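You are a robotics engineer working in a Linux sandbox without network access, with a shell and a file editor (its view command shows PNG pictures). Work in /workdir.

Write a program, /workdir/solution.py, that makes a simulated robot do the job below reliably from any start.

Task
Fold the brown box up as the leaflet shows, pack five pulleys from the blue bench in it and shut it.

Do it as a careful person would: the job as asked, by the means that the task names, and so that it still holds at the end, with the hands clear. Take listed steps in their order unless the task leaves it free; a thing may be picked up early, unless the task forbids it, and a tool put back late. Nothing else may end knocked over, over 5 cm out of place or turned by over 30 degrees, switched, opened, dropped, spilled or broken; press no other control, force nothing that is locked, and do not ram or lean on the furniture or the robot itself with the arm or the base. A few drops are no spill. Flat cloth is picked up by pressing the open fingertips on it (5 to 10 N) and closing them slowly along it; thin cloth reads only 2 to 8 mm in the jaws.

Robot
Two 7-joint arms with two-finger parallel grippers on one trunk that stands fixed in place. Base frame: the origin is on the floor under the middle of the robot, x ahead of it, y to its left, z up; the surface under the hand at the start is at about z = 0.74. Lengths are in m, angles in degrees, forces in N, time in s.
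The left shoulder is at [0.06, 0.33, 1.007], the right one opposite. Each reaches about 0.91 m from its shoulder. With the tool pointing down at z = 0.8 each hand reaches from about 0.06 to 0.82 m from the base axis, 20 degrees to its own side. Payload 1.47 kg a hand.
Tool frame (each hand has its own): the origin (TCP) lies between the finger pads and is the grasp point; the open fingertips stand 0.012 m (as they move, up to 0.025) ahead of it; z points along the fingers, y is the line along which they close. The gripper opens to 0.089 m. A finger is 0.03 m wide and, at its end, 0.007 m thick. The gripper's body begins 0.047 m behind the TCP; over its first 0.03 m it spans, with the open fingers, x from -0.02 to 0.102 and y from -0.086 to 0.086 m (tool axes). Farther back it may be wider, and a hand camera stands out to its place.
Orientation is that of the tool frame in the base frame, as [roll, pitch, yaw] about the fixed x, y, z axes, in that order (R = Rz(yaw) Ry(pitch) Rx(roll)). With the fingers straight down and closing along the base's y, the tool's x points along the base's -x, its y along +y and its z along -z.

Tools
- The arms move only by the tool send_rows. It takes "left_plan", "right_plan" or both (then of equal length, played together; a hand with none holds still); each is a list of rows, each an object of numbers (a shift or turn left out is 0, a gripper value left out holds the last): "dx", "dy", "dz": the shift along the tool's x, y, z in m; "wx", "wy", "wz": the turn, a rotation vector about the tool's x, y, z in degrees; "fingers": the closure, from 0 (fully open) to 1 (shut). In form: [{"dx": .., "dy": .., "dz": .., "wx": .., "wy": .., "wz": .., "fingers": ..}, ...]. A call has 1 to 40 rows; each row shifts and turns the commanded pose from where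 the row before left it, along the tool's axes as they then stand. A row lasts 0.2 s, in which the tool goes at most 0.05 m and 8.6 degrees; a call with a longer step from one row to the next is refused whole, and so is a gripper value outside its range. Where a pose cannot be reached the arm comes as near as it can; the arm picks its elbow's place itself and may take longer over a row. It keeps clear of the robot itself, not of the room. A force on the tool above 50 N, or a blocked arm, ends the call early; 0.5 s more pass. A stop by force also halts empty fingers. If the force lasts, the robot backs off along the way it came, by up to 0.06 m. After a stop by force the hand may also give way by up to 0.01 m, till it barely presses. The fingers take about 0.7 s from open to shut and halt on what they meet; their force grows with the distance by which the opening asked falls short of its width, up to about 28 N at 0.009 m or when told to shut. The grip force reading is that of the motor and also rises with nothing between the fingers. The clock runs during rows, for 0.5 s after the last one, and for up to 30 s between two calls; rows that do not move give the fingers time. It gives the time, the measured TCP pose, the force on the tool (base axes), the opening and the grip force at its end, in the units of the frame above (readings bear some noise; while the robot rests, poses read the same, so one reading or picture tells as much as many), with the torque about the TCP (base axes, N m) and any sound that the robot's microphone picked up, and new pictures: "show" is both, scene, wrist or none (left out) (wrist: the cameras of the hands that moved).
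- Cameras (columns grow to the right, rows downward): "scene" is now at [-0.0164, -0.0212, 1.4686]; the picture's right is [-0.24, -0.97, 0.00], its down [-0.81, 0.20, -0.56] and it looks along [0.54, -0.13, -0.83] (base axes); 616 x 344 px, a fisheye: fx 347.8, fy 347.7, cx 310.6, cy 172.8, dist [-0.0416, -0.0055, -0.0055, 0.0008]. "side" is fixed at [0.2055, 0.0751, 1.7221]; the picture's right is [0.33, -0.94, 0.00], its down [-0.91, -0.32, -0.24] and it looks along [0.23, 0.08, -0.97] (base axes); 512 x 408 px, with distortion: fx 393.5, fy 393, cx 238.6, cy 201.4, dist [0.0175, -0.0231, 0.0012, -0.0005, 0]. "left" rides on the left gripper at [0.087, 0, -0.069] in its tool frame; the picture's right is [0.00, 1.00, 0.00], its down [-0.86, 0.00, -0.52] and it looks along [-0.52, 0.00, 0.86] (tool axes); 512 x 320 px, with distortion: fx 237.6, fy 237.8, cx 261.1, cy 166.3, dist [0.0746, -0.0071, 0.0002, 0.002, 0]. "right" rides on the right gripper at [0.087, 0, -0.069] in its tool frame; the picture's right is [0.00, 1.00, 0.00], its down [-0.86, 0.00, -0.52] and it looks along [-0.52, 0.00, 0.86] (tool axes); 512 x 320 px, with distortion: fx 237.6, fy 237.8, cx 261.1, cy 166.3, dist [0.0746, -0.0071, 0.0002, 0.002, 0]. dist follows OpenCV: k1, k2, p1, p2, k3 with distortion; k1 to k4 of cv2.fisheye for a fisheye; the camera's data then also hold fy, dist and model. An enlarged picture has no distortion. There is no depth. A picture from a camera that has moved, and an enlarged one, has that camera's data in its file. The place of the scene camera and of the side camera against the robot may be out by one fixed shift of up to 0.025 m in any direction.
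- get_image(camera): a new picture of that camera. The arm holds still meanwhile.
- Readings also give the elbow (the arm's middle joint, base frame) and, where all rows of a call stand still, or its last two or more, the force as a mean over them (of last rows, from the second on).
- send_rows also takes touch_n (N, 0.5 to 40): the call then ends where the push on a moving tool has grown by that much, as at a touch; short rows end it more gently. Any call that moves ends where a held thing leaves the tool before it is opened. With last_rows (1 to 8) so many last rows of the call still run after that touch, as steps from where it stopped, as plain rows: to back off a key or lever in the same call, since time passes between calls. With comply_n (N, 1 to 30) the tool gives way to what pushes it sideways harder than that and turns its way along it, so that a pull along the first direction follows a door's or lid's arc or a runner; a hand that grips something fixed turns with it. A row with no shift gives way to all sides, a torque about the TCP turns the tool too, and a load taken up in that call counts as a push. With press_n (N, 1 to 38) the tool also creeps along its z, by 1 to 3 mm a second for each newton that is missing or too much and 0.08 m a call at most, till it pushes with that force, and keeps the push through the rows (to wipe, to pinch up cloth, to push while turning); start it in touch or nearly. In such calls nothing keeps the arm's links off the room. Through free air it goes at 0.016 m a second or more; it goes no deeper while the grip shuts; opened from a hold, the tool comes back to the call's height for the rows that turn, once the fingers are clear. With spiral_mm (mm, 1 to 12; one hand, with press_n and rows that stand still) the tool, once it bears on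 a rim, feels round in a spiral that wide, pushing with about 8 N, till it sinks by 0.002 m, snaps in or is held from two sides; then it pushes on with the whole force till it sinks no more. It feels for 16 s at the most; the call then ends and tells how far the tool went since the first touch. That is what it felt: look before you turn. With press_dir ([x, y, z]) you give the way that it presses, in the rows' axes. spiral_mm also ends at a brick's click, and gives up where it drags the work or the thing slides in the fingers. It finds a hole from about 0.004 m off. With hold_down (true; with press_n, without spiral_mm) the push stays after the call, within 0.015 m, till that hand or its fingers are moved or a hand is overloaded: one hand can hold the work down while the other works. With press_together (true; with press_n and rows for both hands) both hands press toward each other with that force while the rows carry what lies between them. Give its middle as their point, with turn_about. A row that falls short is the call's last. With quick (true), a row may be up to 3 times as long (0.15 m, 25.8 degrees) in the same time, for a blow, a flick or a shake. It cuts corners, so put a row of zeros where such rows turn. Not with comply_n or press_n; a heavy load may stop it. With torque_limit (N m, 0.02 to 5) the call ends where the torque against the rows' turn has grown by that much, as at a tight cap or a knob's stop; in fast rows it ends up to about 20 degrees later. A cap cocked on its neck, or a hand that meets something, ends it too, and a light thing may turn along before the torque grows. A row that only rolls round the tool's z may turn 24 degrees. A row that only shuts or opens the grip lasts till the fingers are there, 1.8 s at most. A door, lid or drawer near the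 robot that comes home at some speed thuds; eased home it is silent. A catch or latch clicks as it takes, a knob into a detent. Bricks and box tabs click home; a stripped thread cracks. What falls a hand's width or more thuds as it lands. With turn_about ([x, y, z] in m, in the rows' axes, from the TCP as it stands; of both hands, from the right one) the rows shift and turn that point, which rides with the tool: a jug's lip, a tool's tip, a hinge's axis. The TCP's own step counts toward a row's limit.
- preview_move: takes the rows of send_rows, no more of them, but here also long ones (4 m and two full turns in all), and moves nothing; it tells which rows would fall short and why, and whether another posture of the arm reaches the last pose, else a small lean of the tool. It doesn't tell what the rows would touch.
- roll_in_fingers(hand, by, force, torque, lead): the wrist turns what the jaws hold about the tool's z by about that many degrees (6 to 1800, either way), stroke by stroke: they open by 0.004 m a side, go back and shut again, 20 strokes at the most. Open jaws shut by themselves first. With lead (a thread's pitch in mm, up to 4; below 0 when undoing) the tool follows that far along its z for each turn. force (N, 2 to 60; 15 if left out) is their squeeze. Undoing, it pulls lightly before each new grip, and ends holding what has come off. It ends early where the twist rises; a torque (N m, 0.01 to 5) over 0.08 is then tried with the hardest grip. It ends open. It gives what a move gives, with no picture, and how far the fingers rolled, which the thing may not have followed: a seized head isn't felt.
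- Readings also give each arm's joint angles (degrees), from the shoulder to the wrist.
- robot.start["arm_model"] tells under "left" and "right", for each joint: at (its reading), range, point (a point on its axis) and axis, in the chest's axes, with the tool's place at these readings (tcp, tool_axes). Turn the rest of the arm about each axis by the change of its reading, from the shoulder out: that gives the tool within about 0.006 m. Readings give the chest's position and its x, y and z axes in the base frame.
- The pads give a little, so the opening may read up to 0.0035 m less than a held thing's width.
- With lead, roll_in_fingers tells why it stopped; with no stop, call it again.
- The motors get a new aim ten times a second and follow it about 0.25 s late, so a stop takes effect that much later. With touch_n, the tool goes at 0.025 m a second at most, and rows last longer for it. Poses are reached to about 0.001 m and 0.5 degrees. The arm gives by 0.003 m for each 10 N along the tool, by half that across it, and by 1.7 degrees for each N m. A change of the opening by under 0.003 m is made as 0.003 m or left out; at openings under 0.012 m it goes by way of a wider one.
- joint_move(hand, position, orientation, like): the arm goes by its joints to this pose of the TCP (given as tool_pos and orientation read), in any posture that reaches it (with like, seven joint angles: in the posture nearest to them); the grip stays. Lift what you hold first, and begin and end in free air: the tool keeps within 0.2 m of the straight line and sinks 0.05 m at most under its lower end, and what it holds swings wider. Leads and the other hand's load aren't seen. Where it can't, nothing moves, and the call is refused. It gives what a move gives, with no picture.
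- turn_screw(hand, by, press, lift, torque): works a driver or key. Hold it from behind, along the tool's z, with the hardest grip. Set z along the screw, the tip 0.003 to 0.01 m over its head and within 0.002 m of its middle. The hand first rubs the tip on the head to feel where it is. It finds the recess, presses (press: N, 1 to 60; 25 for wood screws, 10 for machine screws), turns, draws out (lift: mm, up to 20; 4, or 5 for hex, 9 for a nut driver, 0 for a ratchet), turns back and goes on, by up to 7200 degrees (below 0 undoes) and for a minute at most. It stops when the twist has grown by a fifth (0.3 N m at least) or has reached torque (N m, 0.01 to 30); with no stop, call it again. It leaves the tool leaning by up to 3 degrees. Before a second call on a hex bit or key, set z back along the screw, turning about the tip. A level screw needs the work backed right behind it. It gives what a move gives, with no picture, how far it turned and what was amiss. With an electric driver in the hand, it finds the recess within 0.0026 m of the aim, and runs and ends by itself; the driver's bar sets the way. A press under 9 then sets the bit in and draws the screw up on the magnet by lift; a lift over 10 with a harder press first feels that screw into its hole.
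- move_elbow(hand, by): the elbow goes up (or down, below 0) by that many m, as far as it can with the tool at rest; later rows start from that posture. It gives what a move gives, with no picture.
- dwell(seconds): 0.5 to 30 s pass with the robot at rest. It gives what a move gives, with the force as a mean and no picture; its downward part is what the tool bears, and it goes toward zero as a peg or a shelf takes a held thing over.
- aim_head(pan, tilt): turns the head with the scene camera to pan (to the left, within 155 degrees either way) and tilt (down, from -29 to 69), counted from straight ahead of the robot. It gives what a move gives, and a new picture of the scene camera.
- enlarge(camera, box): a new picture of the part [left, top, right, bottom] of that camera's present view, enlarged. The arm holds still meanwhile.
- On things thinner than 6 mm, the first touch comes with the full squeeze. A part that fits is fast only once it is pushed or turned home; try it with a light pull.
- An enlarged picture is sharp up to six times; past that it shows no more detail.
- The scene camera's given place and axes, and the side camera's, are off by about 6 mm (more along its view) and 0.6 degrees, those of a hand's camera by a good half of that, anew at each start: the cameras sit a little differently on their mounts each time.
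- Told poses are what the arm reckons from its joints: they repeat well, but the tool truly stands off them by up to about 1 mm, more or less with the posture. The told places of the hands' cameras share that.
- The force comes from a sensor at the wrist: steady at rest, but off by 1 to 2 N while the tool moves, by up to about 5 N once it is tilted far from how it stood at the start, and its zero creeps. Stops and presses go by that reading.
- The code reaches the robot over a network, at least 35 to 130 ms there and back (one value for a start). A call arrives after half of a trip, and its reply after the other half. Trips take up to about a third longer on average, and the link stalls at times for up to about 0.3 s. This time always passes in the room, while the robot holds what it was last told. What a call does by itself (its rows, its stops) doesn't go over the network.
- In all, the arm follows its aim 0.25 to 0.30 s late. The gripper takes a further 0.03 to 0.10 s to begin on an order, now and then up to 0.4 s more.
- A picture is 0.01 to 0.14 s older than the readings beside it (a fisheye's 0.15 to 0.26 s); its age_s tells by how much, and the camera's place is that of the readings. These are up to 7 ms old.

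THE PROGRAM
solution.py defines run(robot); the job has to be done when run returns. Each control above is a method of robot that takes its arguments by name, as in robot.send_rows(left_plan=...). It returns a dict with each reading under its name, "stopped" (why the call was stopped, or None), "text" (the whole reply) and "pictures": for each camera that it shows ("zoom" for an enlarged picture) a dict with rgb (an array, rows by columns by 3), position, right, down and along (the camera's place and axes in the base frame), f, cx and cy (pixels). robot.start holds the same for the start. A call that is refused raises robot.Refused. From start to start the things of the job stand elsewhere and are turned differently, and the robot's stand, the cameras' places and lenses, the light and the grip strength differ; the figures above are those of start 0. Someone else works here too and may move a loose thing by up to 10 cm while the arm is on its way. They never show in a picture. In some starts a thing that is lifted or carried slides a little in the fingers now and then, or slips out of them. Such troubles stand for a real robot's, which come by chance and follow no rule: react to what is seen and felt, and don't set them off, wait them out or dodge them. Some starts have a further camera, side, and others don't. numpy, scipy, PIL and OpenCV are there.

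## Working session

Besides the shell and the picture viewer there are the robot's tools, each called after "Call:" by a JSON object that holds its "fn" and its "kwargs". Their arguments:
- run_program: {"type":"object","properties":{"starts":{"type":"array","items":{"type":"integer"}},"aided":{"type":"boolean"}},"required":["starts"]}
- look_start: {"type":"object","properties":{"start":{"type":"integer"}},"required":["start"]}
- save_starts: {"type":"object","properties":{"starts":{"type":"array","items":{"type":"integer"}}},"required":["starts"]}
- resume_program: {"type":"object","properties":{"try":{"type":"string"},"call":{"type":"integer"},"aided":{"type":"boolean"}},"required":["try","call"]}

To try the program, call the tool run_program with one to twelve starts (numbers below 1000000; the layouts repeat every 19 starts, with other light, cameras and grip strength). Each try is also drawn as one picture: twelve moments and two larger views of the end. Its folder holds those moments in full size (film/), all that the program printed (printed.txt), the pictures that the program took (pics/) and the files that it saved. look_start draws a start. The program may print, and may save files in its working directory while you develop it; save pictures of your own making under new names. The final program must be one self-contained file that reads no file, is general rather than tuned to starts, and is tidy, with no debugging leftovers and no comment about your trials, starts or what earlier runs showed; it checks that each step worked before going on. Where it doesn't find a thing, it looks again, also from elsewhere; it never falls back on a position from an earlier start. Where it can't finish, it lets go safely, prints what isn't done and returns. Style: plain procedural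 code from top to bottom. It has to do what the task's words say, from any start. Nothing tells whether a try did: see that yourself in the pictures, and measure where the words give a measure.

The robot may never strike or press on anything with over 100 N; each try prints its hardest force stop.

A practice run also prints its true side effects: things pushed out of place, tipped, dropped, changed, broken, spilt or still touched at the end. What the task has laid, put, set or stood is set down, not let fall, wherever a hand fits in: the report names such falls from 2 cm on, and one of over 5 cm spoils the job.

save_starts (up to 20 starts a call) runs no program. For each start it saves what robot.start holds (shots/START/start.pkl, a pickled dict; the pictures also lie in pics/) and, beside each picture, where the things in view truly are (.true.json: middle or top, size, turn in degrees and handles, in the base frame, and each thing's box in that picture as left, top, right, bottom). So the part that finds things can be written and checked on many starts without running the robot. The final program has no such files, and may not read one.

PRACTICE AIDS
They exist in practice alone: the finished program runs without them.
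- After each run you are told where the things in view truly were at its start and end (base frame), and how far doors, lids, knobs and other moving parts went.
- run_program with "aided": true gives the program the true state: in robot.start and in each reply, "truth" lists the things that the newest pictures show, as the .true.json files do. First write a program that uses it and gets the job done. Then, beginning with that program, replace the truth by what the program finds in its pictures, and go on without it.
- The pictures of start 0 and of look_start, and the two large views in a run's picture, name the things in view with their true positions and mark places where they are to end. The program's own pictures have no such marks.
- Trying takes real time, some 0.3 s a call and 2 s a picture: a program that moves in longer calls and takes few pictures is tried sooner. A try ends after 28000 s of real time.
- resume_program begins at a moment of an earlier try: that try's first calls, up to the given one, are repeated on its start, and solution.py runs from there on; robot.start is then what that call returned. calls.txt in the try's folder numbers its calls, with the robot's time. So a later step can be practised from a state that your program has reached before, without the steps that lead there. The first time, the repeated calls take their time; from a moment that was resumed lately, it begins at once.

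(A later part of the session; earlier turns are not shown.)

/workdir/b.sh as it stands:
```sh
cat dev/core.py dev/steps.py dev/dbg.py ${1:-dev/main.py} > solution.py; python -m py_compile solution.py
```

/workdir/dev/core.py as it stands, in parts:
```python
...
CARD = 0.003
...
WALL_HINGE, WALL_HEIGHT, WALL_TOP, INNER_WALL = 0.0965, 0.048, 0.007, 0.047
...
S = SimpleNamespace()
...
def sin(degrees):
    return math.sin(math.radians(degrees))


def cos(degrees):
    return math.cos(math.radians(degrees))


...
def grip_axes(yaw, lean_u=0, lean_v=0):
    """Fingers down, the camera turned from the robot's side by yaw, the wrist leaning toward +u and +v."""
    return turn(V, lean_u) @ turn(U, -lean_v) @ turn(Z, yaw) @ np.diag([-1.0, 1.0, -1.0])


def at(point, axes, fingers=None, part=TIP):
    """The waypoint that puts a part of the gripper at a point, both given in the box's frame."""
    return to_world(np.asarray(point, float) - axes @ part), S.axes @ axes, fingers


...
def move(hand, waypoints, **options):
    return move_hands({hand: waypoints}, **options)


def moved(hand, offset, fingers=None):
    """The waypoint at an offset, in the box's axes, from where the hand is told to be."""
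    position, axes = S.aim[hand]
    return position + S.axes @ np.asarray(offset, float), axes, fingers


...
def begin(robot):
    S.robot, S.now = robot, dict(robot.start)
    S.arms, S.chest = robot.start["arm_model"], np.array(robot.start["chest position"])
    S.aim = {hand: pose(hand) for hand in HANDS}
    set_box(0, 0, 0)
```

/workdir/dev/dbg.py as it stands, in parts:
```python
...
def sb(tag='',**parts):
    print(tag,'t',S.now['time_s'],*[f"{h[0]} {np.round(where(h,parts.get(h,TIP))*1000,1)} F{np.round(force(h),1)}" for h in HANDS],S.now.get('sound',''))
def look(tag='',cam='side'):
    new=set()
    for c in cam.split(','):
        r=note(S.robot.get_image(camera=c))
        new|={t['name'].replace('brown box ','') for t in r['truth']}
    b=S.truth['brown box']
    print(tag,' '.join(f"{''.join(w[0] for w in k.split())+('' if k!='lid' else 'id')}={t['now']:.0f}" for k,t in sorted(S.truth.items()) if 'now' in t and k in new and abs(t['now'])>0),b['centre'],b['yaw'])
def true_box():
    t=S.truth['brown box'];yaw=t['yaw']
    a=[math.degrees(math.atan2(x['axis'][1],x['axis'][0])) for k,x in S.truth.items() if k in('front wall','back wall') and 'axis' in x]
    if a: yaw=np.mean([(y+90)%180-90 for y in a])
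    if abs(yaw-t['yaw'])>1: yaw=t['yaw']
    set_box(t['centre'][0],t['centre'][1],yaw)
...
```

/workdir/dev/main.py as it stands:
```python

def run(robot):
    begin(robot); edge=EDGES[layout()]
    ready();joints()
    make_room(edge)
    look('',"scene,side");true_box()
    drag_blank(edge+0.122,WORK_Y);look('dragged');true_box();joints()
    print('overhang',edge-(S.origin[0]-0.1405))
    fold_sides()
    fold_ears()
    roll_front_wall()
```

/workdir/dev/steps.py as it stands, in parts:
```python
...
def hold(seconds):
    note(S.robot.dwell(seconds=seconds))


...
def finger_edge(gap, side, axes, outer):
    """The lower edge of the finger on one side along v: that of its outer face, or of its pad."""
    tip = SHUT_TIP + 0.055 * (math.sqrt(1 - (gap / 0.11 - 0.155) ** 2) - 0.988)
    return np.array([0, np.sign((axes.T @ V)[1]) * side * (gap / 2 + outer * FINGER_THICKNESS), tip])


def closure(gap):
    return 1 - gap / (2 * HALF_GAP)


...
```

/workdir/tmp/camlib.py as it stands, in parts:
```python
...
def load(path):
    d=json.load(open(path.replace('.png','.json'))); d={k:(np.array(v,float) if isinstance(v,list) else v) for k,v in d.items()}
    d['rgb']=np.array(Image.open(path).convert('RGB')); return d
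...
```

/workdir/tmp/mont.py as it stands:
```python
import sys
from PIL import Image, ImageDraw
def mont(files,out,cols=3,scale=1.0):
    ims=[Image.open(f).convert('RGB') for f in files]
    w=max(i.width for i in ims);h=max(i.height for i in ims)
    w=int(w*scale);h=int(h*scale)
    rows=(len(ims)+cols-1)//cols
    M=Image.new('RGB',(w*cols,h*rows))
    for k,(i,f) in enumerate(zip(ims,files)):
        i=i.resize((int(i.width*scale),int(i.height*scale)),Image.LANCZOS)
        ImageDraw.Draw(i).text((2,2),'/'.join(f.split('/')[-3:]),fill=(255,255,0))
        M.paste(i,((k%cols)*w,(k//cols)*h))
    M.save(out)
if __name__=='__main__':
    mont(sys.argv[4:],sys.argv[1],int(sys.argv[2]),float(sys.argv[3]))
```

View /workdir/tmp/a.png

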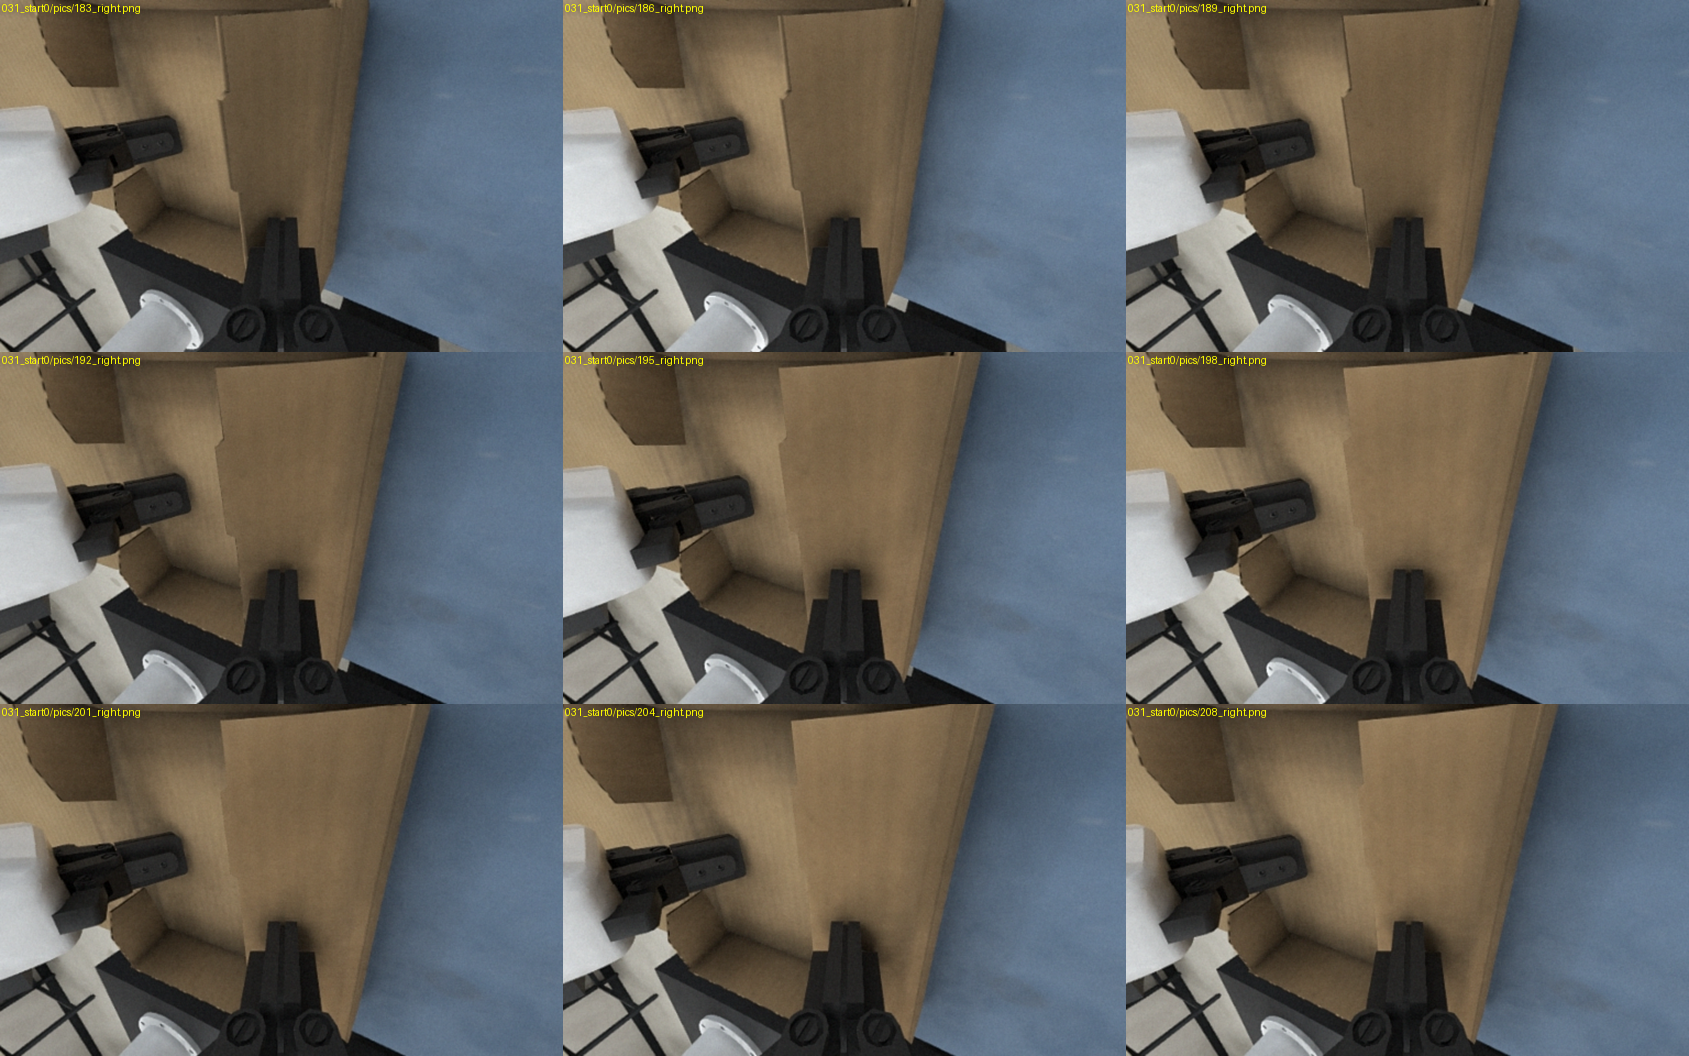

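```bash
cd /workdir
cat > dev/m2.py <<'E'

def run(robot):
    begin(robot); look('',"side,scene");true_box()
    top = np.array([0, -WALL_HINGE, CARD / 2+WALL_HEIGHT])
    def pusher(point, lean, gap, outer=True):
        axes = grip_axes(180, 0, -lean)
        S.part=finger_edge(gap, 1, axes, outer)
        return at(point, axes, closure(gap), finger_edge(gap, 1, axes, outer))
    hold(3)
    move("right", [pusher(np.array([0,-0.135,0.075]),25,0),pusher(np.array([0,-0.185,0.055]),25,0)], step=0.02);look('back')
    move("right", [pusher(np.array([0,-0.185,0.055]),25,0.048)]*2)
    move("right", [pusher(np.array([0,-0.135,0.075]),25,0.048),pusher(np.array([0,-0.100,0.087]),25,0.048)],step=0.01);sb('up',right=S.part);look('up')
    for a in range(20,61,20):
        move("right", [pusher(top + 0.042 * (Z * cos(b) + V * sin(b)) + 0.002 * Z * sin(b), np.interp(b,[10,60],[25,0]), 0.048) for b in (a-10,a)], step=0.004)
        sb(a,right=S.part);look(a,'side,right')
    for v,z,gap in ((-0.060,0.064,0.048),(-0.061,0.056,0.048),(-0.062,0.048,0.045),(-0.063,0.04,0.042),(-0.064,0.03,0.039),(-0.065,0.02,0.036),(-0.066,0.012,0.033)):
        move("right", [pusher(np.array([0, v, z]), 0, gap, False)], step=0.003)
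        sb(z,right=S.part);look(z,'side,right')
    for gap in np.arange(0.030,0.005,-0.003):
        try:
            move("right", [pusher(np.array([0, -0.099+gap, 0.012]), 0, gap, False)], step=0.003)
        except Failed as e: print(e)
        sb(round(gap,3),right=S.part);look(S.now['right_finger_gap'],'side,right')
E
sh b.sh dev/m2.py
```

```text
(no output)
```

Call:
{"fn": "resume_program", "kwargs": {"try": "030_start0", "call": 143, "aided": true}}

```text
start 0: the program ran to its end; ended at 265 s after 65 calls; force stops 0; side effects: parts box is still touched; parts box front is still touched; parts box inner is still touched; picture: runs/032_start0/film.png
truly, at the start (base frame, m): brown box middle [0.485, 0.201, 0.741], turned 1.0 degrees; pulley middle [0.38, -0.144, 0.749], turned -88.0 degrees; brown box inside top [0.485, 0.203, 0.743], turned 1.0 degrees; pulley middle [0.361, -0.007, 0.749], turned -87.0 degrees; pulley middle [0.502, -0.148, 0.749], turned -13.0 degrees; pulley middle [0.45, -0.025, 0.749], turned -40.0 degrees; pulley middle [0.542, -0.063, 0.749], turned 5.0 degrees; brown box left side middle [0.369, 0.2, 0.741], turned to 0.0 degrees (shut 90.0, open 0.0); brown box inner wall middle [0.487, 0.026, 0.741], turned to 0.0 degrees (shut 90.0, open 0.0); brown box left front ear middle [0.371, 0.077, 0.741], turned to -0.0 degrees (shut 90.0, open 0.0); brown box front wall middle [0.486, 0.081, 0.741], turned to -0.0 degrees (shut 90.0, open 0.0); brown box left back ear middle [0.368, 0.32, 0.741], turned to 0.0 degrees (shut 90.0, open 0.0); brown box back wall middle [0.483, 0.322, 0.741], turned to -0.0 degrees (shut 90.0, open 0.0); brown box wall top middle [0.487, 0.053, 0.741], turned to -0.0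 degrees (shut 90.0, open 0.0); brown box right side middle [0.601, 0.203, 0.741], turned to 0.0 degrees (shut 90.0, open 0.0); brown box right front ear middle [0.602, 0.08, 0.741], turned to -0.0 degrees (shut 90.0, open 0.0)
truly, at the end (base frame, m): brown box middle [0.403, 0.181, 0.741], turned 1.0 degrees; pulley middle [0.322, -0.21, 0.749], turned -87.0 degrees; brown box inside top [0.403, 0.183, 0.743], turned 1.0 degrees; pulley middle [0.591, -0.139, 0.749], turned -41.0 degrees; pulley middle [0.549, -0.219, 0.749], turned 85.0 degrees; pulley middle [0.38, -0.144, 0.749], turned -88.0 degrees; pulley middle [0.502, -0.148, 0.749], turned -13.0 degrees; brown box wall top middle [0.405, 0.082, 0.79], turned to 88.2 degrees (shut 90.0, open 0.0); brown box front wall middle [0.405, 0.081, 0.766], turned to 83.0 degrees (shut 90.0, open 0.0); brown box inner wall middle [0.404, 0.109, 0.791], turned to 7.7 degrees (shut 90.0, open 0.0); brown box back wall middle [0.4, 0.302, 0.743], turned to 2.7 degrees (shut 90.0, open 0.0); brown box right front ear middle [0.468, 0.089, 0.766], turned to 89.0 degrees (shut 90.0, open 0.0); brown box left front ear middle [0.342, 0.086, 0.766], turned to 89.0 degrees (shut 90.0, open 0.0); brown box right back ear middle [0.466, 0.277, 0.766], turned to 86.4 degrees (shut 90.0, open 0.0); brown box left back ear middle [0.335, 0.275, 0.766], turned to 85.5 degrees (shut 90.0, open 0.0); brown box right side middle [0.495, 0.183, 0.766], turned to 88.2 degrees (shut 90.0, open 0.0)
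truly, parts that move: brown box left side turns from 90 (shut) to 0 (open) degrees: 0 at the start, 0 to 80.8 on the way, 80.8 at the end; brown box inner wall turns from 90 (shut) to 0 (open) degrees: 0 at the start, 0 to 13.5 on the way, 7.7 at the end; brown box left front ear turns from 90 (shut) to 0 (open) degrees: -0 at the start, -0 to 106.2 on the way, 89 at the end; brown box front wall turns from 90 (shut) to 0 (open) degrees: -0 at the start, -0 to 92.8 on the way, 83 at the end; brown box left back ear turns from 90 (shut) to 0 (open) degrees: 0 at the start, 0 to 85.5 on the way, 85.5 at the end; brown box back wall turns from 90 (shut) to 0 (open) degrees: -0 at the start, -0 to 2.7 on the way, 2.7 at the end; brown box wall top turns from 90 (shut) to 0 (open) degrees: -0 at the start, -0 to 88.2 on the way, 88.2 at the end; brown box right side turns from 90 (shut) to 0 (open) degrees: 0 at the start, 0 to 88.2 on the way, 88.2 at the end
 [-0.1 54.8  3.4] F[ 0.1 -2.1 30.9] r [  0.7 -57.8  52.7] F[0.3 1.4 6. ] 
0.048 bw=3 fw=92 iw=13 lbe=86 lfe=102 rbe=86 rfe=102 rs=82 wt=58 [0.403, 0.181, 0.741] 1.0
0.04 t 248.7 l [-0.1 54.8  3.4] F[ 0.2 -1.8 31.2] r [  0.6 -58.5  45.9] F[0.4 0.9 7.1] 
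0.04 bw=3 fw=89 iw=13 lbe=86 lfe=99 rbe=86 rfe=100 rs=84 wt=67 [0.403, 0.181, 0.741] 1.0
0.03 t 250.9 l [-0.2 54.9  3.4] F[-0.2 -1.9 31.1] r [  0.7 -60.2  37.1] F[-0.1 -0.7  9.8] 
0.03 bw=3 fw=91 iw=13 lbe=86 lfe=100 rbe=86 rfe=102 rs=86 wt=73 [0.403, 0.181, 0.741] 1.0
0.02 t 252.6 l [-0.1 54.9  3.4] F[ 0.3 -1.4 30.6] r [  1.8 -65.3  25.7] F[ 0.2 -6.  10.6] 
0.02 bw=3 fw=91 iw=6 lbe=86 lfe=95 rbe=86 rfe=95 rs=86 wt=67 [0.403, 0.181, 0.741] 1.0
0.012 t 254.1 l [-0.2 54.9  3.2] F[ 0.2 -1.6 30.9] r [  2.4 -67.5  20.1] F[-2.7 -9.8 16. ] 
0.012 bw=3 fw=91 iw=9 lbe=86 lfe=95 rbe=86 rfe=96 rs=87 wt=71 [0.403, 0.181, 0.741] 1.0
0.03 t 255.7 l [-0.2 55.   3.2] F[ 0.1 -1.5 30.7] r [  2.4 -70.9  19.6] F[-1.1 -9.5 15.5] 
0.0367 bw=3 fw=91 iw=10 lbe=86 lfe=96 rbe=86 rfe=96 rs=87 wt=74 [0.403, 0.181, 0.741] 1.0
0.027 t 256.8 l [-0.2 55.   3.2] F[-0.  -1.3 30.9] r [  2.5 -73.4  18.3] F[-0.2 -7.7 13.5] 
0.0348 bw=3 fw=91 iw=10 lbe=86 lfe=96 rbe=86 rfe=96 rs=87 wt=77 [0.403, 0.181, 0.741] 1.0
0.024 t 258.4 l [-0.2 55.1  3.2] F[-0.  -1.2 31.2] r [  2.3 -75.5  18.1] F[ 0.1 -5.8 11. ] 
0.0335 bw=3 fw=91 iw=9 lbe=86 lfe=96 rbe=86 rfe=96 rs=88 wt=78 [0.403, 0.181, 0.741] 1.0
0.021 t 259.5 l [-0.3 55.1  3.2] F[ 0.1 -1.3 30.8] r [  2.3 -77.2  18.1] F[ 0.9 -3.7 10.1] 
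0.0335 bw=3 fw=90 iw=9 lbe=86 lfe=95 rbe=86 rfe=95 rs=88 wt=78 [0.403, 0.181, 0.741] 1.0
0.018 t 260.6 l [-0.3 55.1  3.2] F[-0.  -1.2 30.9] r [  2.5 -78.8  18.1] F[ 1.8 -1.9  8.6] 
0.0335 bw=3 fw=90 iw=9 lbe=86 lfe=94 rbe=86 rfe=95 rs=88 wt=79 [0.403, 0.181, 0.741] 1.0
0.015 t 261.7 l [-0.3 55.1  3.2] F[-0.  -1.4 31.2] r [  2.7 -81.2  18. ] F[ 2.5 -0.6  7.7] 
0.0335 bw=3 fw=89 iw=8 lbe=86 lfe=93 rbe=86 rfe=94 rs=88 wt=80 [0.403, 0.181, 0.741] 1.0
0.012 t 262.8 l [-0.3 55.1  3.2] F[ 0.1 -1.3 30.9] r [  2.4 -83.9  18. ] F[1.7 0.3 7.2] 
0.0335 bw=3 fw=87 iw=8 lbe=86 lfe=91 rbe=86 rfe=92 rs=88 wt=83 [0.403, 0.181, 0.741] 1.0
0.009 t 263.9 l [-0.3 55.1  3.2] F[-0.1 -1.3 30.9] r [  2.2 -87.1  17.5] F[1.8 0.3 7.1] 
0.034 bw=3 fw=85 iw=8 lbe=86 lfe=89 rbe=86 rfe=90 rs=88 wt=86 [0.403, 0.181, 0.741] 1.0
0.006 t 265.0 l [-0.3 55.1  3.2] F[-0.  -1.1 30.8] r [  2.4 -90.4  16.9] F[2.5 0.8 5.6] 
0.034 bw=3 fw=83 iw=8 lbe=86 lfe=89 rbe=86 rfe=89 rs=88 wt=88 [0.403, 0.181, 0.741] 1.0
```

```bash
cd /workdir && head -26 runs/032_start0/printed.txt | sed 's/l \[.*\] r/r/; s/lbe=.. //; s/rbe=.. //'; python tmp/mont.py tmp/a.png 4 0.8 $(ls runs/032_start0/pics/*_right.png | tail -16)
```

```text
 bw=3 fw=84 iw=6 lfe=88 rfe=88 rs=81 wt=7 [0.403, 0.18, 0.741] 1.0
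back bw=3 fw=45 iw=1 lfe=78 ls=81 rs=81 wt=1 [0.403, 0.18, 0.741] 1.0
up t 237.1 r [  0.1 -99.9  87.1] F[-0.3 -1.2  0.1] 
up bw=3 fw=87 iw=3 lfe=89 rfe=89 rs=80 wt=4 [0.403, 0.18, 0.741] 1.0
20 t 239.1 r [ -0.1 -82.6  89.5] F[-0.6 -2.3  0.7] 
20 bw=3 fw=91 iw=9 lfe=92 rfe=92 rs=80 wt=11 [0.403, 0.18, 0.741] 1.0
40 t 240.8 r [  0.3 -69.5  84.8] F[ 0.1 -2.3  2.6] 
40 bw=3 fw=93 iw=13 lfe=106 rfe=105 rs=80 wt=20 [0.403, 0.181, 0.741] 1.0
60 t 242.6 r [  0.6 -59.5  75.4] F[ 0.6 -1.   3.6] 
60 bw=3 fw=93 iw=14 lfe=106 rfe=105 rs=80 wt=36 [0.403, 0.181, 0.741] 1.0
0.064 t 244.2 r [  0.6 -57.6  67.5] F[0.4 0.2 4.3] 
0.064 bw=3 fw=92 iw=13 lfe=102 rfe=102 rs=80 wt=46 [0.403, 0.181, 0.741] 1.0
0.056 t 245.7 r [  0.6 -57.9  60.3] F[0.5 0.6 5.5] 
0.056 bw=3 fw=92 iw=13 lfe=102 rfe=102 rs=81 wt=51 [0.403, 0.181, 0.741] 1.0
0.048 t 247.2 r [  0.7 -57.8  52.7] F[0.3 1.4 6. ] 
0.048 bw=3 fw=92 iw=13 lfe=102 rfe=102 rs=82 wt=58 [0.403, 0.181, 0.741] 1.0
0.04 t 248.7 r [  0.6 -58.5  45.9] F[0.4 0.9 7.1] 
0.04 bw=3 fw=89 iw=13 lfe=99 rfe=100 rs=84 wt=67 [0.403, 0.181, 0.741] 1.0
0.03 t 250.9 r [  0.7 -60.2  37.1] F[-0.1 -0.7  9.8] 
0.03 bw=3 fw=91 iw=13 lfe=100 rfe=102 rs=86 wt=73 [0.403, 0.181, 0.741] 1.0
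0.02 t 252.6 r [  1.8 -65.3  25.7] F[ 0.2 -6.  10.6] 
0.02 bw=3 fw=91 iw=6 lfe=95 rfe=95 rs=86 wt=67 [0.403, 0.181, 0.741] 1.0
0.012 t 254.1 r [  2.4 -67.5  20.1] F[-2.7 -9.8 16. ] 
0.012 bw=3 fw=91 iw=9 lfe=95 rfe=96 rs=87 wt=71 [0.403, 0.181, 0.741] 1.0
0.03 t 255.7 r [  2.4 -70.9  19.6] F[-1.1 -9.5 15.5] 
0.0367 bw=3 fw=91 iw=10 lfe=96 rfe=96 rs=87 wt=74 [0.403, 0.181, 0.741] 1.0
```

View /workdir/tmp/a.png

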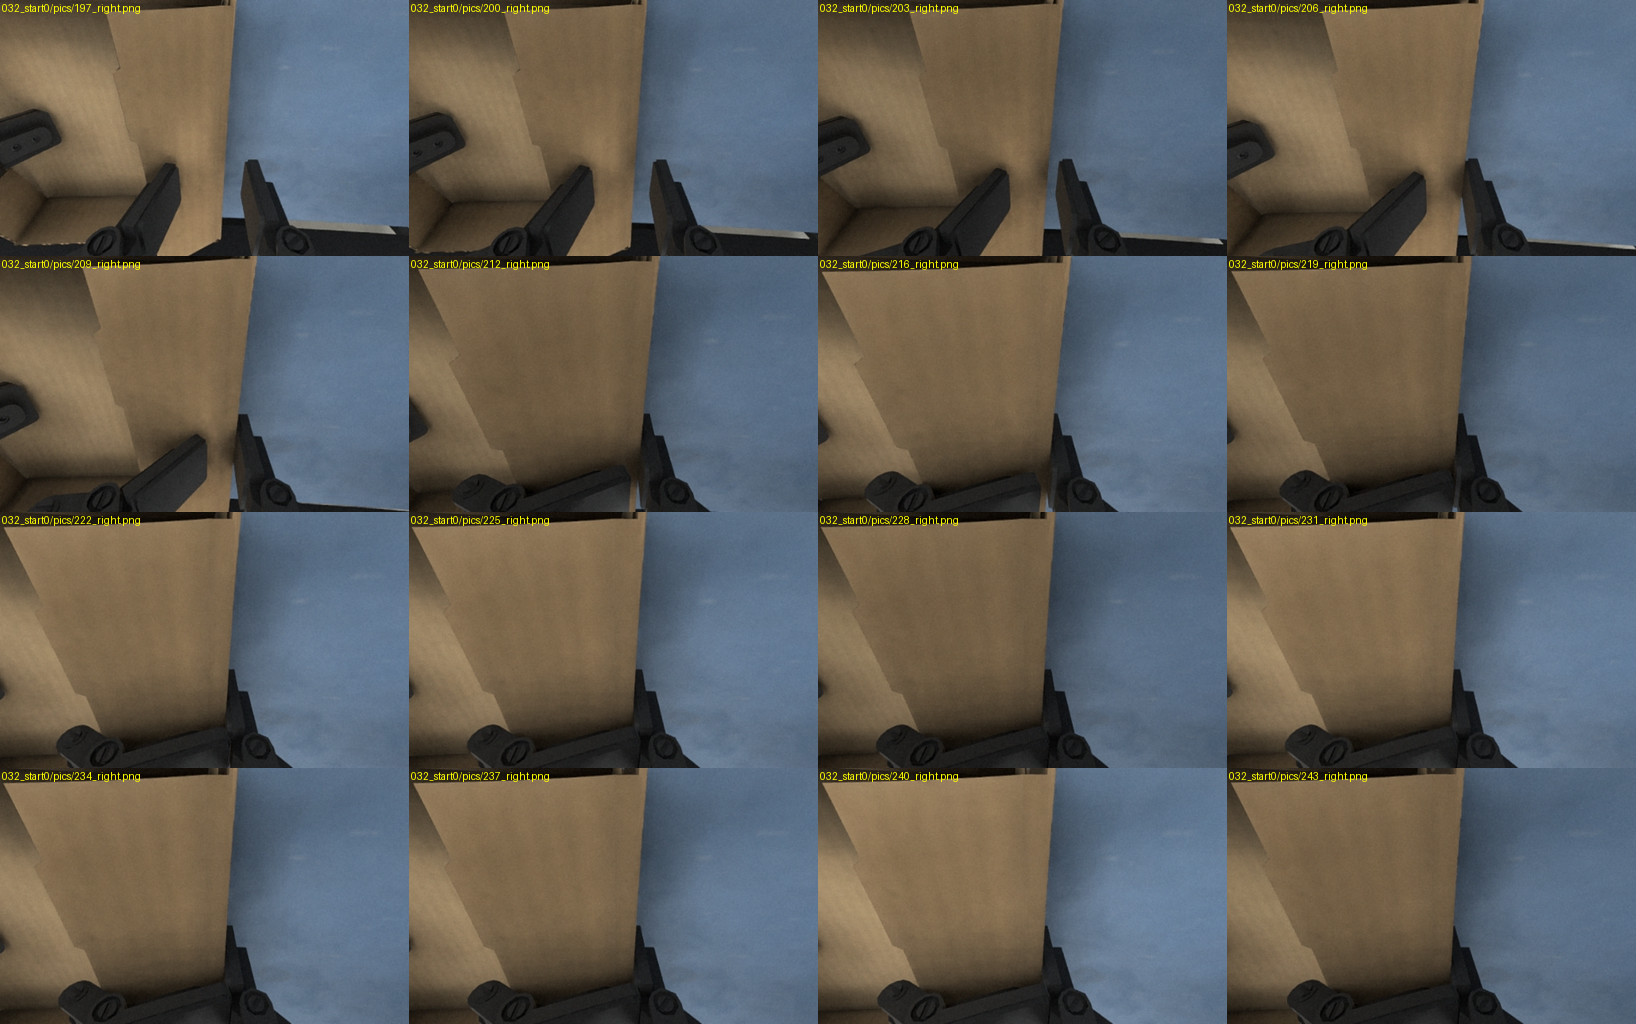

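```bash
cd /workdir
cat > dev/m2.py <<'E'

def run(robot):
    begin(robot); look('',"side,scene");true_box()
    top = np.array([0, -WALL_HINGE, CARD / 2+WALL_HEIGHT])
    def pusher(point, lean, gap, outer=True):
        axes = grip_axes(180, 0, lean)
        S.part=finger_edge(gap, 1, axes, outer)
        return at(point, axes, closure(gap), finger_edge(gap, 1, axes, outer))
    move("right", [pusher(top + 0.042 * (Z * cos(b) + V * sin(b)) + 0.002 * Z * sin(b), np.interp(b,[10,60],[-25,0]), 0) for b in range(10,61,10)], step=0.004)
    sb(60,right=S.part);look(60,'side,right')
    for v,z,lean in ((-0.058,0.064,5),(-0.059,0.056,15),(-0.061,0.05,25)):
        move("right", [pusher(np.array([0, v, z]), lean, 0)], step=0.003)
        sb(z,right=S.part);look(z,'side,right')
    move("left",[moved("left",[0,0.05,0.1])])
    for v,z,gap,lean in ((-0.060,0.05,0.015,25),(-0.060,0.05,0.03,25),(-0.060,0.05,0.045,25),(-0.060,0.04,0.045,25),(-0.061,0.03,0.045,20),(-0.061,0.02,0.042,10),(-0.062,0.012,0.039,0)):
        move("right", [pusher(np.array([0, v, z]), lean, gap, z>0.045)]*2, step=0.003)
        sb(z,right=S.part);look(z,'side,right')
    for gap in np.arange(0.033,0.005,-0.0045):
        try:
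            move("right", [pusher(np.array([0, -0.099+gap, 0.012]), 0, gap, False)], step=0.003)
        except Failed as e: print(e)
        sb(round(gap,3),right=S.part);look(S.now['right_finger_gap'],'side,right')
E
sh b.sh dev/m2.py; cat > p.sh <<'E'
# p.sh N : compact print of run N
sed 's/l \[[^]]*\] F\[[^]]*\] r/r/; s/lbe=.. //; s/rbe=.. //' runs/$1_*/printed.txt
E
```

```text
(no output)
```

Call:
{"fn": "resume_program", "kwargs": {"try": "030_start0", "call": 143, "aided": true}}

```text
start 0: the program ran to its end; ended at 259 s after 57 calls; force stops 0; side effects: parts box roll is still touched; parts box inner is still touched; parts box front is still touched; picture: runs/033_start0/film.png
truly, at the start (base frame, m): brown box middle [0.485, 0.201, 0.741], turned 1.0 degrees; pulley middle [0.38, -0.144, 0.749], turned -88.0 degrees; brown box inside top [0.485, 0.203, 0.743], turned 1.0 degrees; pulley middle [0.361, -0.007, 0.749], turned -87.0 degrees; pulley middle [0.502, -0.148, 0.749], turned -13.0 degrees; pulley middle [0.45, -0.025, 0.749], turned -40.0 degrees; pulley middle [0.542, -0.063, 0.749], turned 5.0 degrees; brown box left side middle [0.369, 0.2, 0.741], turned to 0.0 degrees (shut 90.0, open 0.0); brown box inner wall middle [0.487, 0.026, 0.741], turned to 0.0 degrees (shut 90.0, open 0.0); brown box left front ear middle [0.371, 0.077, 0.741], turned to -0.0 degrees (shut 90.0, open 0.0); brown box front wall middle [0.486, 0.081, 0.741], turned to -0.0 degrees (shut 90.0, open 0.0); brown box left back ear middle [0.368, 0.32, 0.741], turned to 0.0 degrees (shut 90.0, open 0.0); brown box back wall middle [0.483, 0.322, 0.741], turned to -0.0 degrees (shut 90.0, open 0.0); brown box wall top middle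 [0.487, 0.053, 0.741], turned to -0.0 degrees (shut 90.0, open 0.0); brown box right side middle [0.601, 0.203, 0.741], turned to 0.0 degrees (shut 90.0, open 0.0); brown box right front ear middle [0.602, 0.08, 0.741], turned to -0.0 degrees (shut 90.0, open 0.0)
truly, at the end (base frame, m): brown box middle [0.404, 0.182, 0.741], turned 1.0 degrees; pulley middle [0.322, -0.21, 0.749], turned -87.0 degrees; brown box inside top [0.404, 0.184, 0.743], turned 1.0 degrees; pulley middle [0.591, -0.139, 0.749], turned -41.0 degrees; pulley middle [0.549, -0.219, 0.749], turned 85.0 degrees; pulley middle [0.38, -0.144, 0.749], turned -88.0 degrees; pulley middle [0.502, -0.148, 0.749], turned -13.0 degrees; brown box wall top middle [0.406, 0.089, 0.789], turned to 96.1 degrees (shut 90.0, open 0.0); brown box front wall middle [0.406, 0.086, 0.766], turned to 90.3 degrees (shut 90.0, open 0.0); brown box inner wall middle [0.406, 0.102, 0.767], turned to 60.9 degrees (shut 90.0, open 0.0); brown box right front ear middle [0.469, 0.091, 0.766], turned to 89.8 degrees (shut 90.0, open 0.0); brown box left front ear middle [0.344, 0.087, 0.765], turned to 89.8 degrees (shut 90.0, open 0.0); brown box left back ear middle [0.337, 0.276, 0.765], turned to 85.3 degrees (shut 90.0, open 0.0); brown box back wall middle [0.401, 0.303, 0.743], turned to 3.1 degrees (shut 90.0, open 0.0); brown box right back ear middle [0.466, 0.279, 0.765], turned to 86.2 degrees (shut 90.0, open 0.0); brown box left side middle [0.313, 0.18, 0.766], turned to 90.4 degrees (shut 90.0, open 0.0)
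truly, parts that move: brown box left side turns from 90 (shut) to 0 (open) degrees: 0 at the start, 0 to 90.5 on the way, 90.4 at the end; brown box inner wall turns from 90 (shut) to 0 (open) degrees: 0 at the start, 0 to 60.9 on the way, 60.9 at the end; brown box left front ear turns from 90 (shut) to 0 (open) degrees: -0 at the start, -0 to 105.5 on the way, 89.8 at the end; brown box front wall turns from 90 (shut) to 0 (open) degrees: -0 at the start, -0 to 92.6 on the way, 90.3 at the end; brown box left back ear turns from 90 (shut) to 0 (open) degrees: 0 at the start, 0 to 85.5 on the way, 85.3 at the end; brown box back wall turns from 90 (shut) to 0 (open) degrees: -0 at the start, -0 to 3.1 on the way, 3.1 at the end; brown box wall top turns from 90 (shut) to 0 (open) degrees: -0 at the start, -0 to 97.2 on the way, 96.1 at the end; brown box right side turns from 90 (shut) to 0 (open) degrees: 0 at the start, 0 to 90.5 on the way, 90 at the end
[-0.1  0.  -0.4] r [  0.8 -58.8  52.2] F[0.7 1.  2.5] 
0.05 bw=3 fw=88 iw=11 lbe=86 lfe=92 rbe=86 rfe=93 rs=87 wt=80 [0.403, 0.181, 0.741] 1.0
0.05 t 241.4 l [ -6.2 103.9  90.7] F[-0.4 -0.1 -0.1] r [  0.9 -57.9  52.3] F[0.7 1.  2.1] 
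0.05 bw=3 fw=86 iw=9 lbe=86 lfe=89 rbe=86 rfe=90 rs=88 wt=83 [0.403, 0.183, 0.741] 1.0
0.05 t 243.1 l [ -6.2 103.9  90.7] F[-0.2 -0.1 -0.1] r [  0.9 -58.4  51.5] F[0.2 1.2 2. ] 
0.05 bw=3 fw=84 iw=9 lbe=86 lfe=89 rbe=86 rfe=89 rs=88 wt=86 [0.402, 0.184, 0.741] 1.0
0.04 t 245.2 l [ -6.2 104.   90.7] F[-0.3  0.1 -0.3] r [  0.8 -57.9  43.1] F[0.9 2.1 2.7] 
0.04 bw=3 fw=84 iw=10 lbe=86 lfe=89 rbe=86 rfe=89 rs=89 wt=92 [0.402, 0.183, 0.741] 1.0
0.03 t 247.1 l [ -6.3 103.9  90.8] F[-0.5 -0.1 -0.2] r [  0.9 -58.2  35.7] F[0.6 1.9 7.7] 
0.03 bw=3 fw=84 iw=9 lbe=86 lfe=89 rbe=86 rfe=89 rs=90 wt=94 [0.402, 0.178, 0.741] 1.0
0.02 t 249.2 l [ -6.7 103.7  91.1] F[-0.6  0.   0.1] r [  1.  -59.3  39.2] F[-5.5 -8.  33. ] 
0.02 bw=3 fw=91 iw=16 lbe=85 lfe=94 rbe=86 rfe=94 rs=90 wt=97 [0.404, 0.181, 0.741] 1.0
0.012 t 251.1 l [ -6.3 103.9  90.7] F[-0.6 -0.4 -0.1] r [  2.6 -58.3  20.2] F[1.4 1.5 9.3] 
0.012 bw=3 fw=90 iw=59 lbe=85 lfe=90 rbe=86 rfe=90 rs=90 wt=97 [0.405, 0.194, 0.741] 1.0
0.033 t 252.7 l [ -6.3 104.   90.8] F[-0.4 -0.4 -0.2] r [  2.6 -61.3  19.6] F[1.6 2.1 8.9] 
0.0428 bw=3 fw=90 iw=60 lbe=85 lfe=90 rbe=86 rfe=90 rs=90 wt=97 [0.405, 0.194, 0.741] 1.0
0.028 t 253.8 l [ -6.3 104.   90.8] F[-0.2 -0.5  0. ] r [  2.  -65.5  19.7] F[-0.2  2.1  9.4] 
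0.0425 bw=3 fw=90 iw=60 lbe=85 lfe=90 rbe=86 rfe=90 rs=90 wt=96 [0.404, 0.192, 0.741] 1.0
0.024 t 254.8 l [ -6.3 104.   90.8] F[-0.4 -0.3 -0.1] r [  1.7 -69.8  19.7] F[0.4 2.3 9. ] 
0.0425 bw=3 fw=90 iw=60 lbe=85 lfe=90 rbe=86 rfe=90 rs=90 wt=96 [0.404, 0.19, 0.741] 1.0
0.02 t 255.9 l [ -6.3 104.   90.7] F[-0.4 -0.2  0. ] r [  1.9 -73.3  19.7] F[0.6 3.5 9.8] 
0.042 bw=3 fw=90 iw=61 lbe=85 lfe=90 ls=90 rbe=86 rfe=90 wt=96 [0.404, 0.188, 0.741] 1.0
0.015 t 257.0 l [ -6.3 104.   90.8] F[-0.3 -0.2  0. ] r [  1.6 -78.3  19.9] F[ 0.1  3.5 10.1] 
0.042 bw=3 fw=90 iw=61 lbe=85 lfe=90 ls=90 rbe=86 rfe=90 wt=96 [0.404, 0.186, 0.741] 1.0
0.01 t 258.1 l [ -6.3 104.   90.8] F[-0.2 -0.2 -0.1] r [  1.7 -83.1  20.3] F[-0.2  2.9 10.6] 
0.0415 bw=3 fw=90 iw=61 lbe=85 lfe=90 ls=90 rbe=86 rfe=90 wt=96 [0.404, 0.184, 0.741] 1.0
0.006 t 259.2 l [ -6.3 104.   90.8] F[-0.5 -0.2 -0.1] r [  1.7 -86.9  20.5] F[-0.2  4.  10.3] 
0.0415 bw=3 fw=90 iw=61 lbe=85 lfe=90 ls=90 rbe=86 rfe=90 wt=96 [0.404, 0.182, 0.741] 1.0
```

```bash
cd /workdir && sh p.sh 033 | head -16; python tmp/mont.py tmp/a.png 4 0.8 $(ls runs/033_start0/pics/*_right.png | tail -16)
```

```text
 bw=3 fw=84 iw=6 lfe=88 rfe=88 rs=81 wt=7 [0.403, 0.18, 0.741] 1.0
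60 t 232.3 r [  1.3 -60.5  73.9] F[-0.2 -2.   3.3] 
60 bw=3 fw=93 iw=13 lfe=106 rfe=106 rs=81 wt=40 [0.403, 0.18, 0.741] 1.0
0.064 t 233.8 r [  1.2 -57.2  67.5] F[ 1.2 -0.6  4. ] 
0.064 bw=3 fw=92 iw=13 lfe=102 rfe=102 rs=81 wt=51 [0.403, 0.18, 0.741] 1.0
0.056 t 235.3 r [  0.9 -57.2  60.4] F[1.4 1.3 4.7] 
0.056 bw=3 fw=91 iw=14 lfe=102 rfe=103 rs=83 wt=62 [0.403, 0.18, 0.741] 1.0
0.05 t 236.8 r [  0.8 -58.9  53.6] F[0.7 1.2 4.8] 
0.05 bw=3 fw=88 iw=14 lfe=99 rfe=100 rs=86 wt=74 [0.403, 0.18, 0.741] 1.0
0.05 t 239.7 r [  0.8 -58.8  52.2] F[0.7 1.  2.5] 
0.05 bw=3 fw=88 iw=11 lfe=92 rfe=93 rs=87 wt=80 [0.403, 0.181, 0.741] 1.0
0.05 t 241.4 r [  0.9 -57.9  52.3] F[0.7 1.  2.1] 
0.05 bw=3 fw=86 iw=9 lfe=89 rfe=90 rs=88 wt=83 [0.403, 0.183, 0.741] 1.0
0.05 t 243.1 r [  0.9 -58.4  51.5] F[0.2 1.2 2. ] 
0.05 bw=3 fw=84 iw=9 lfe=89 rfe=89 rs=88 wt=86 [0.402, 0.184, 0.741] 1.0
0.04 t 245.2 r [  0.8 -57.9  43.1] F[0.9 2.1 2.7] 
```

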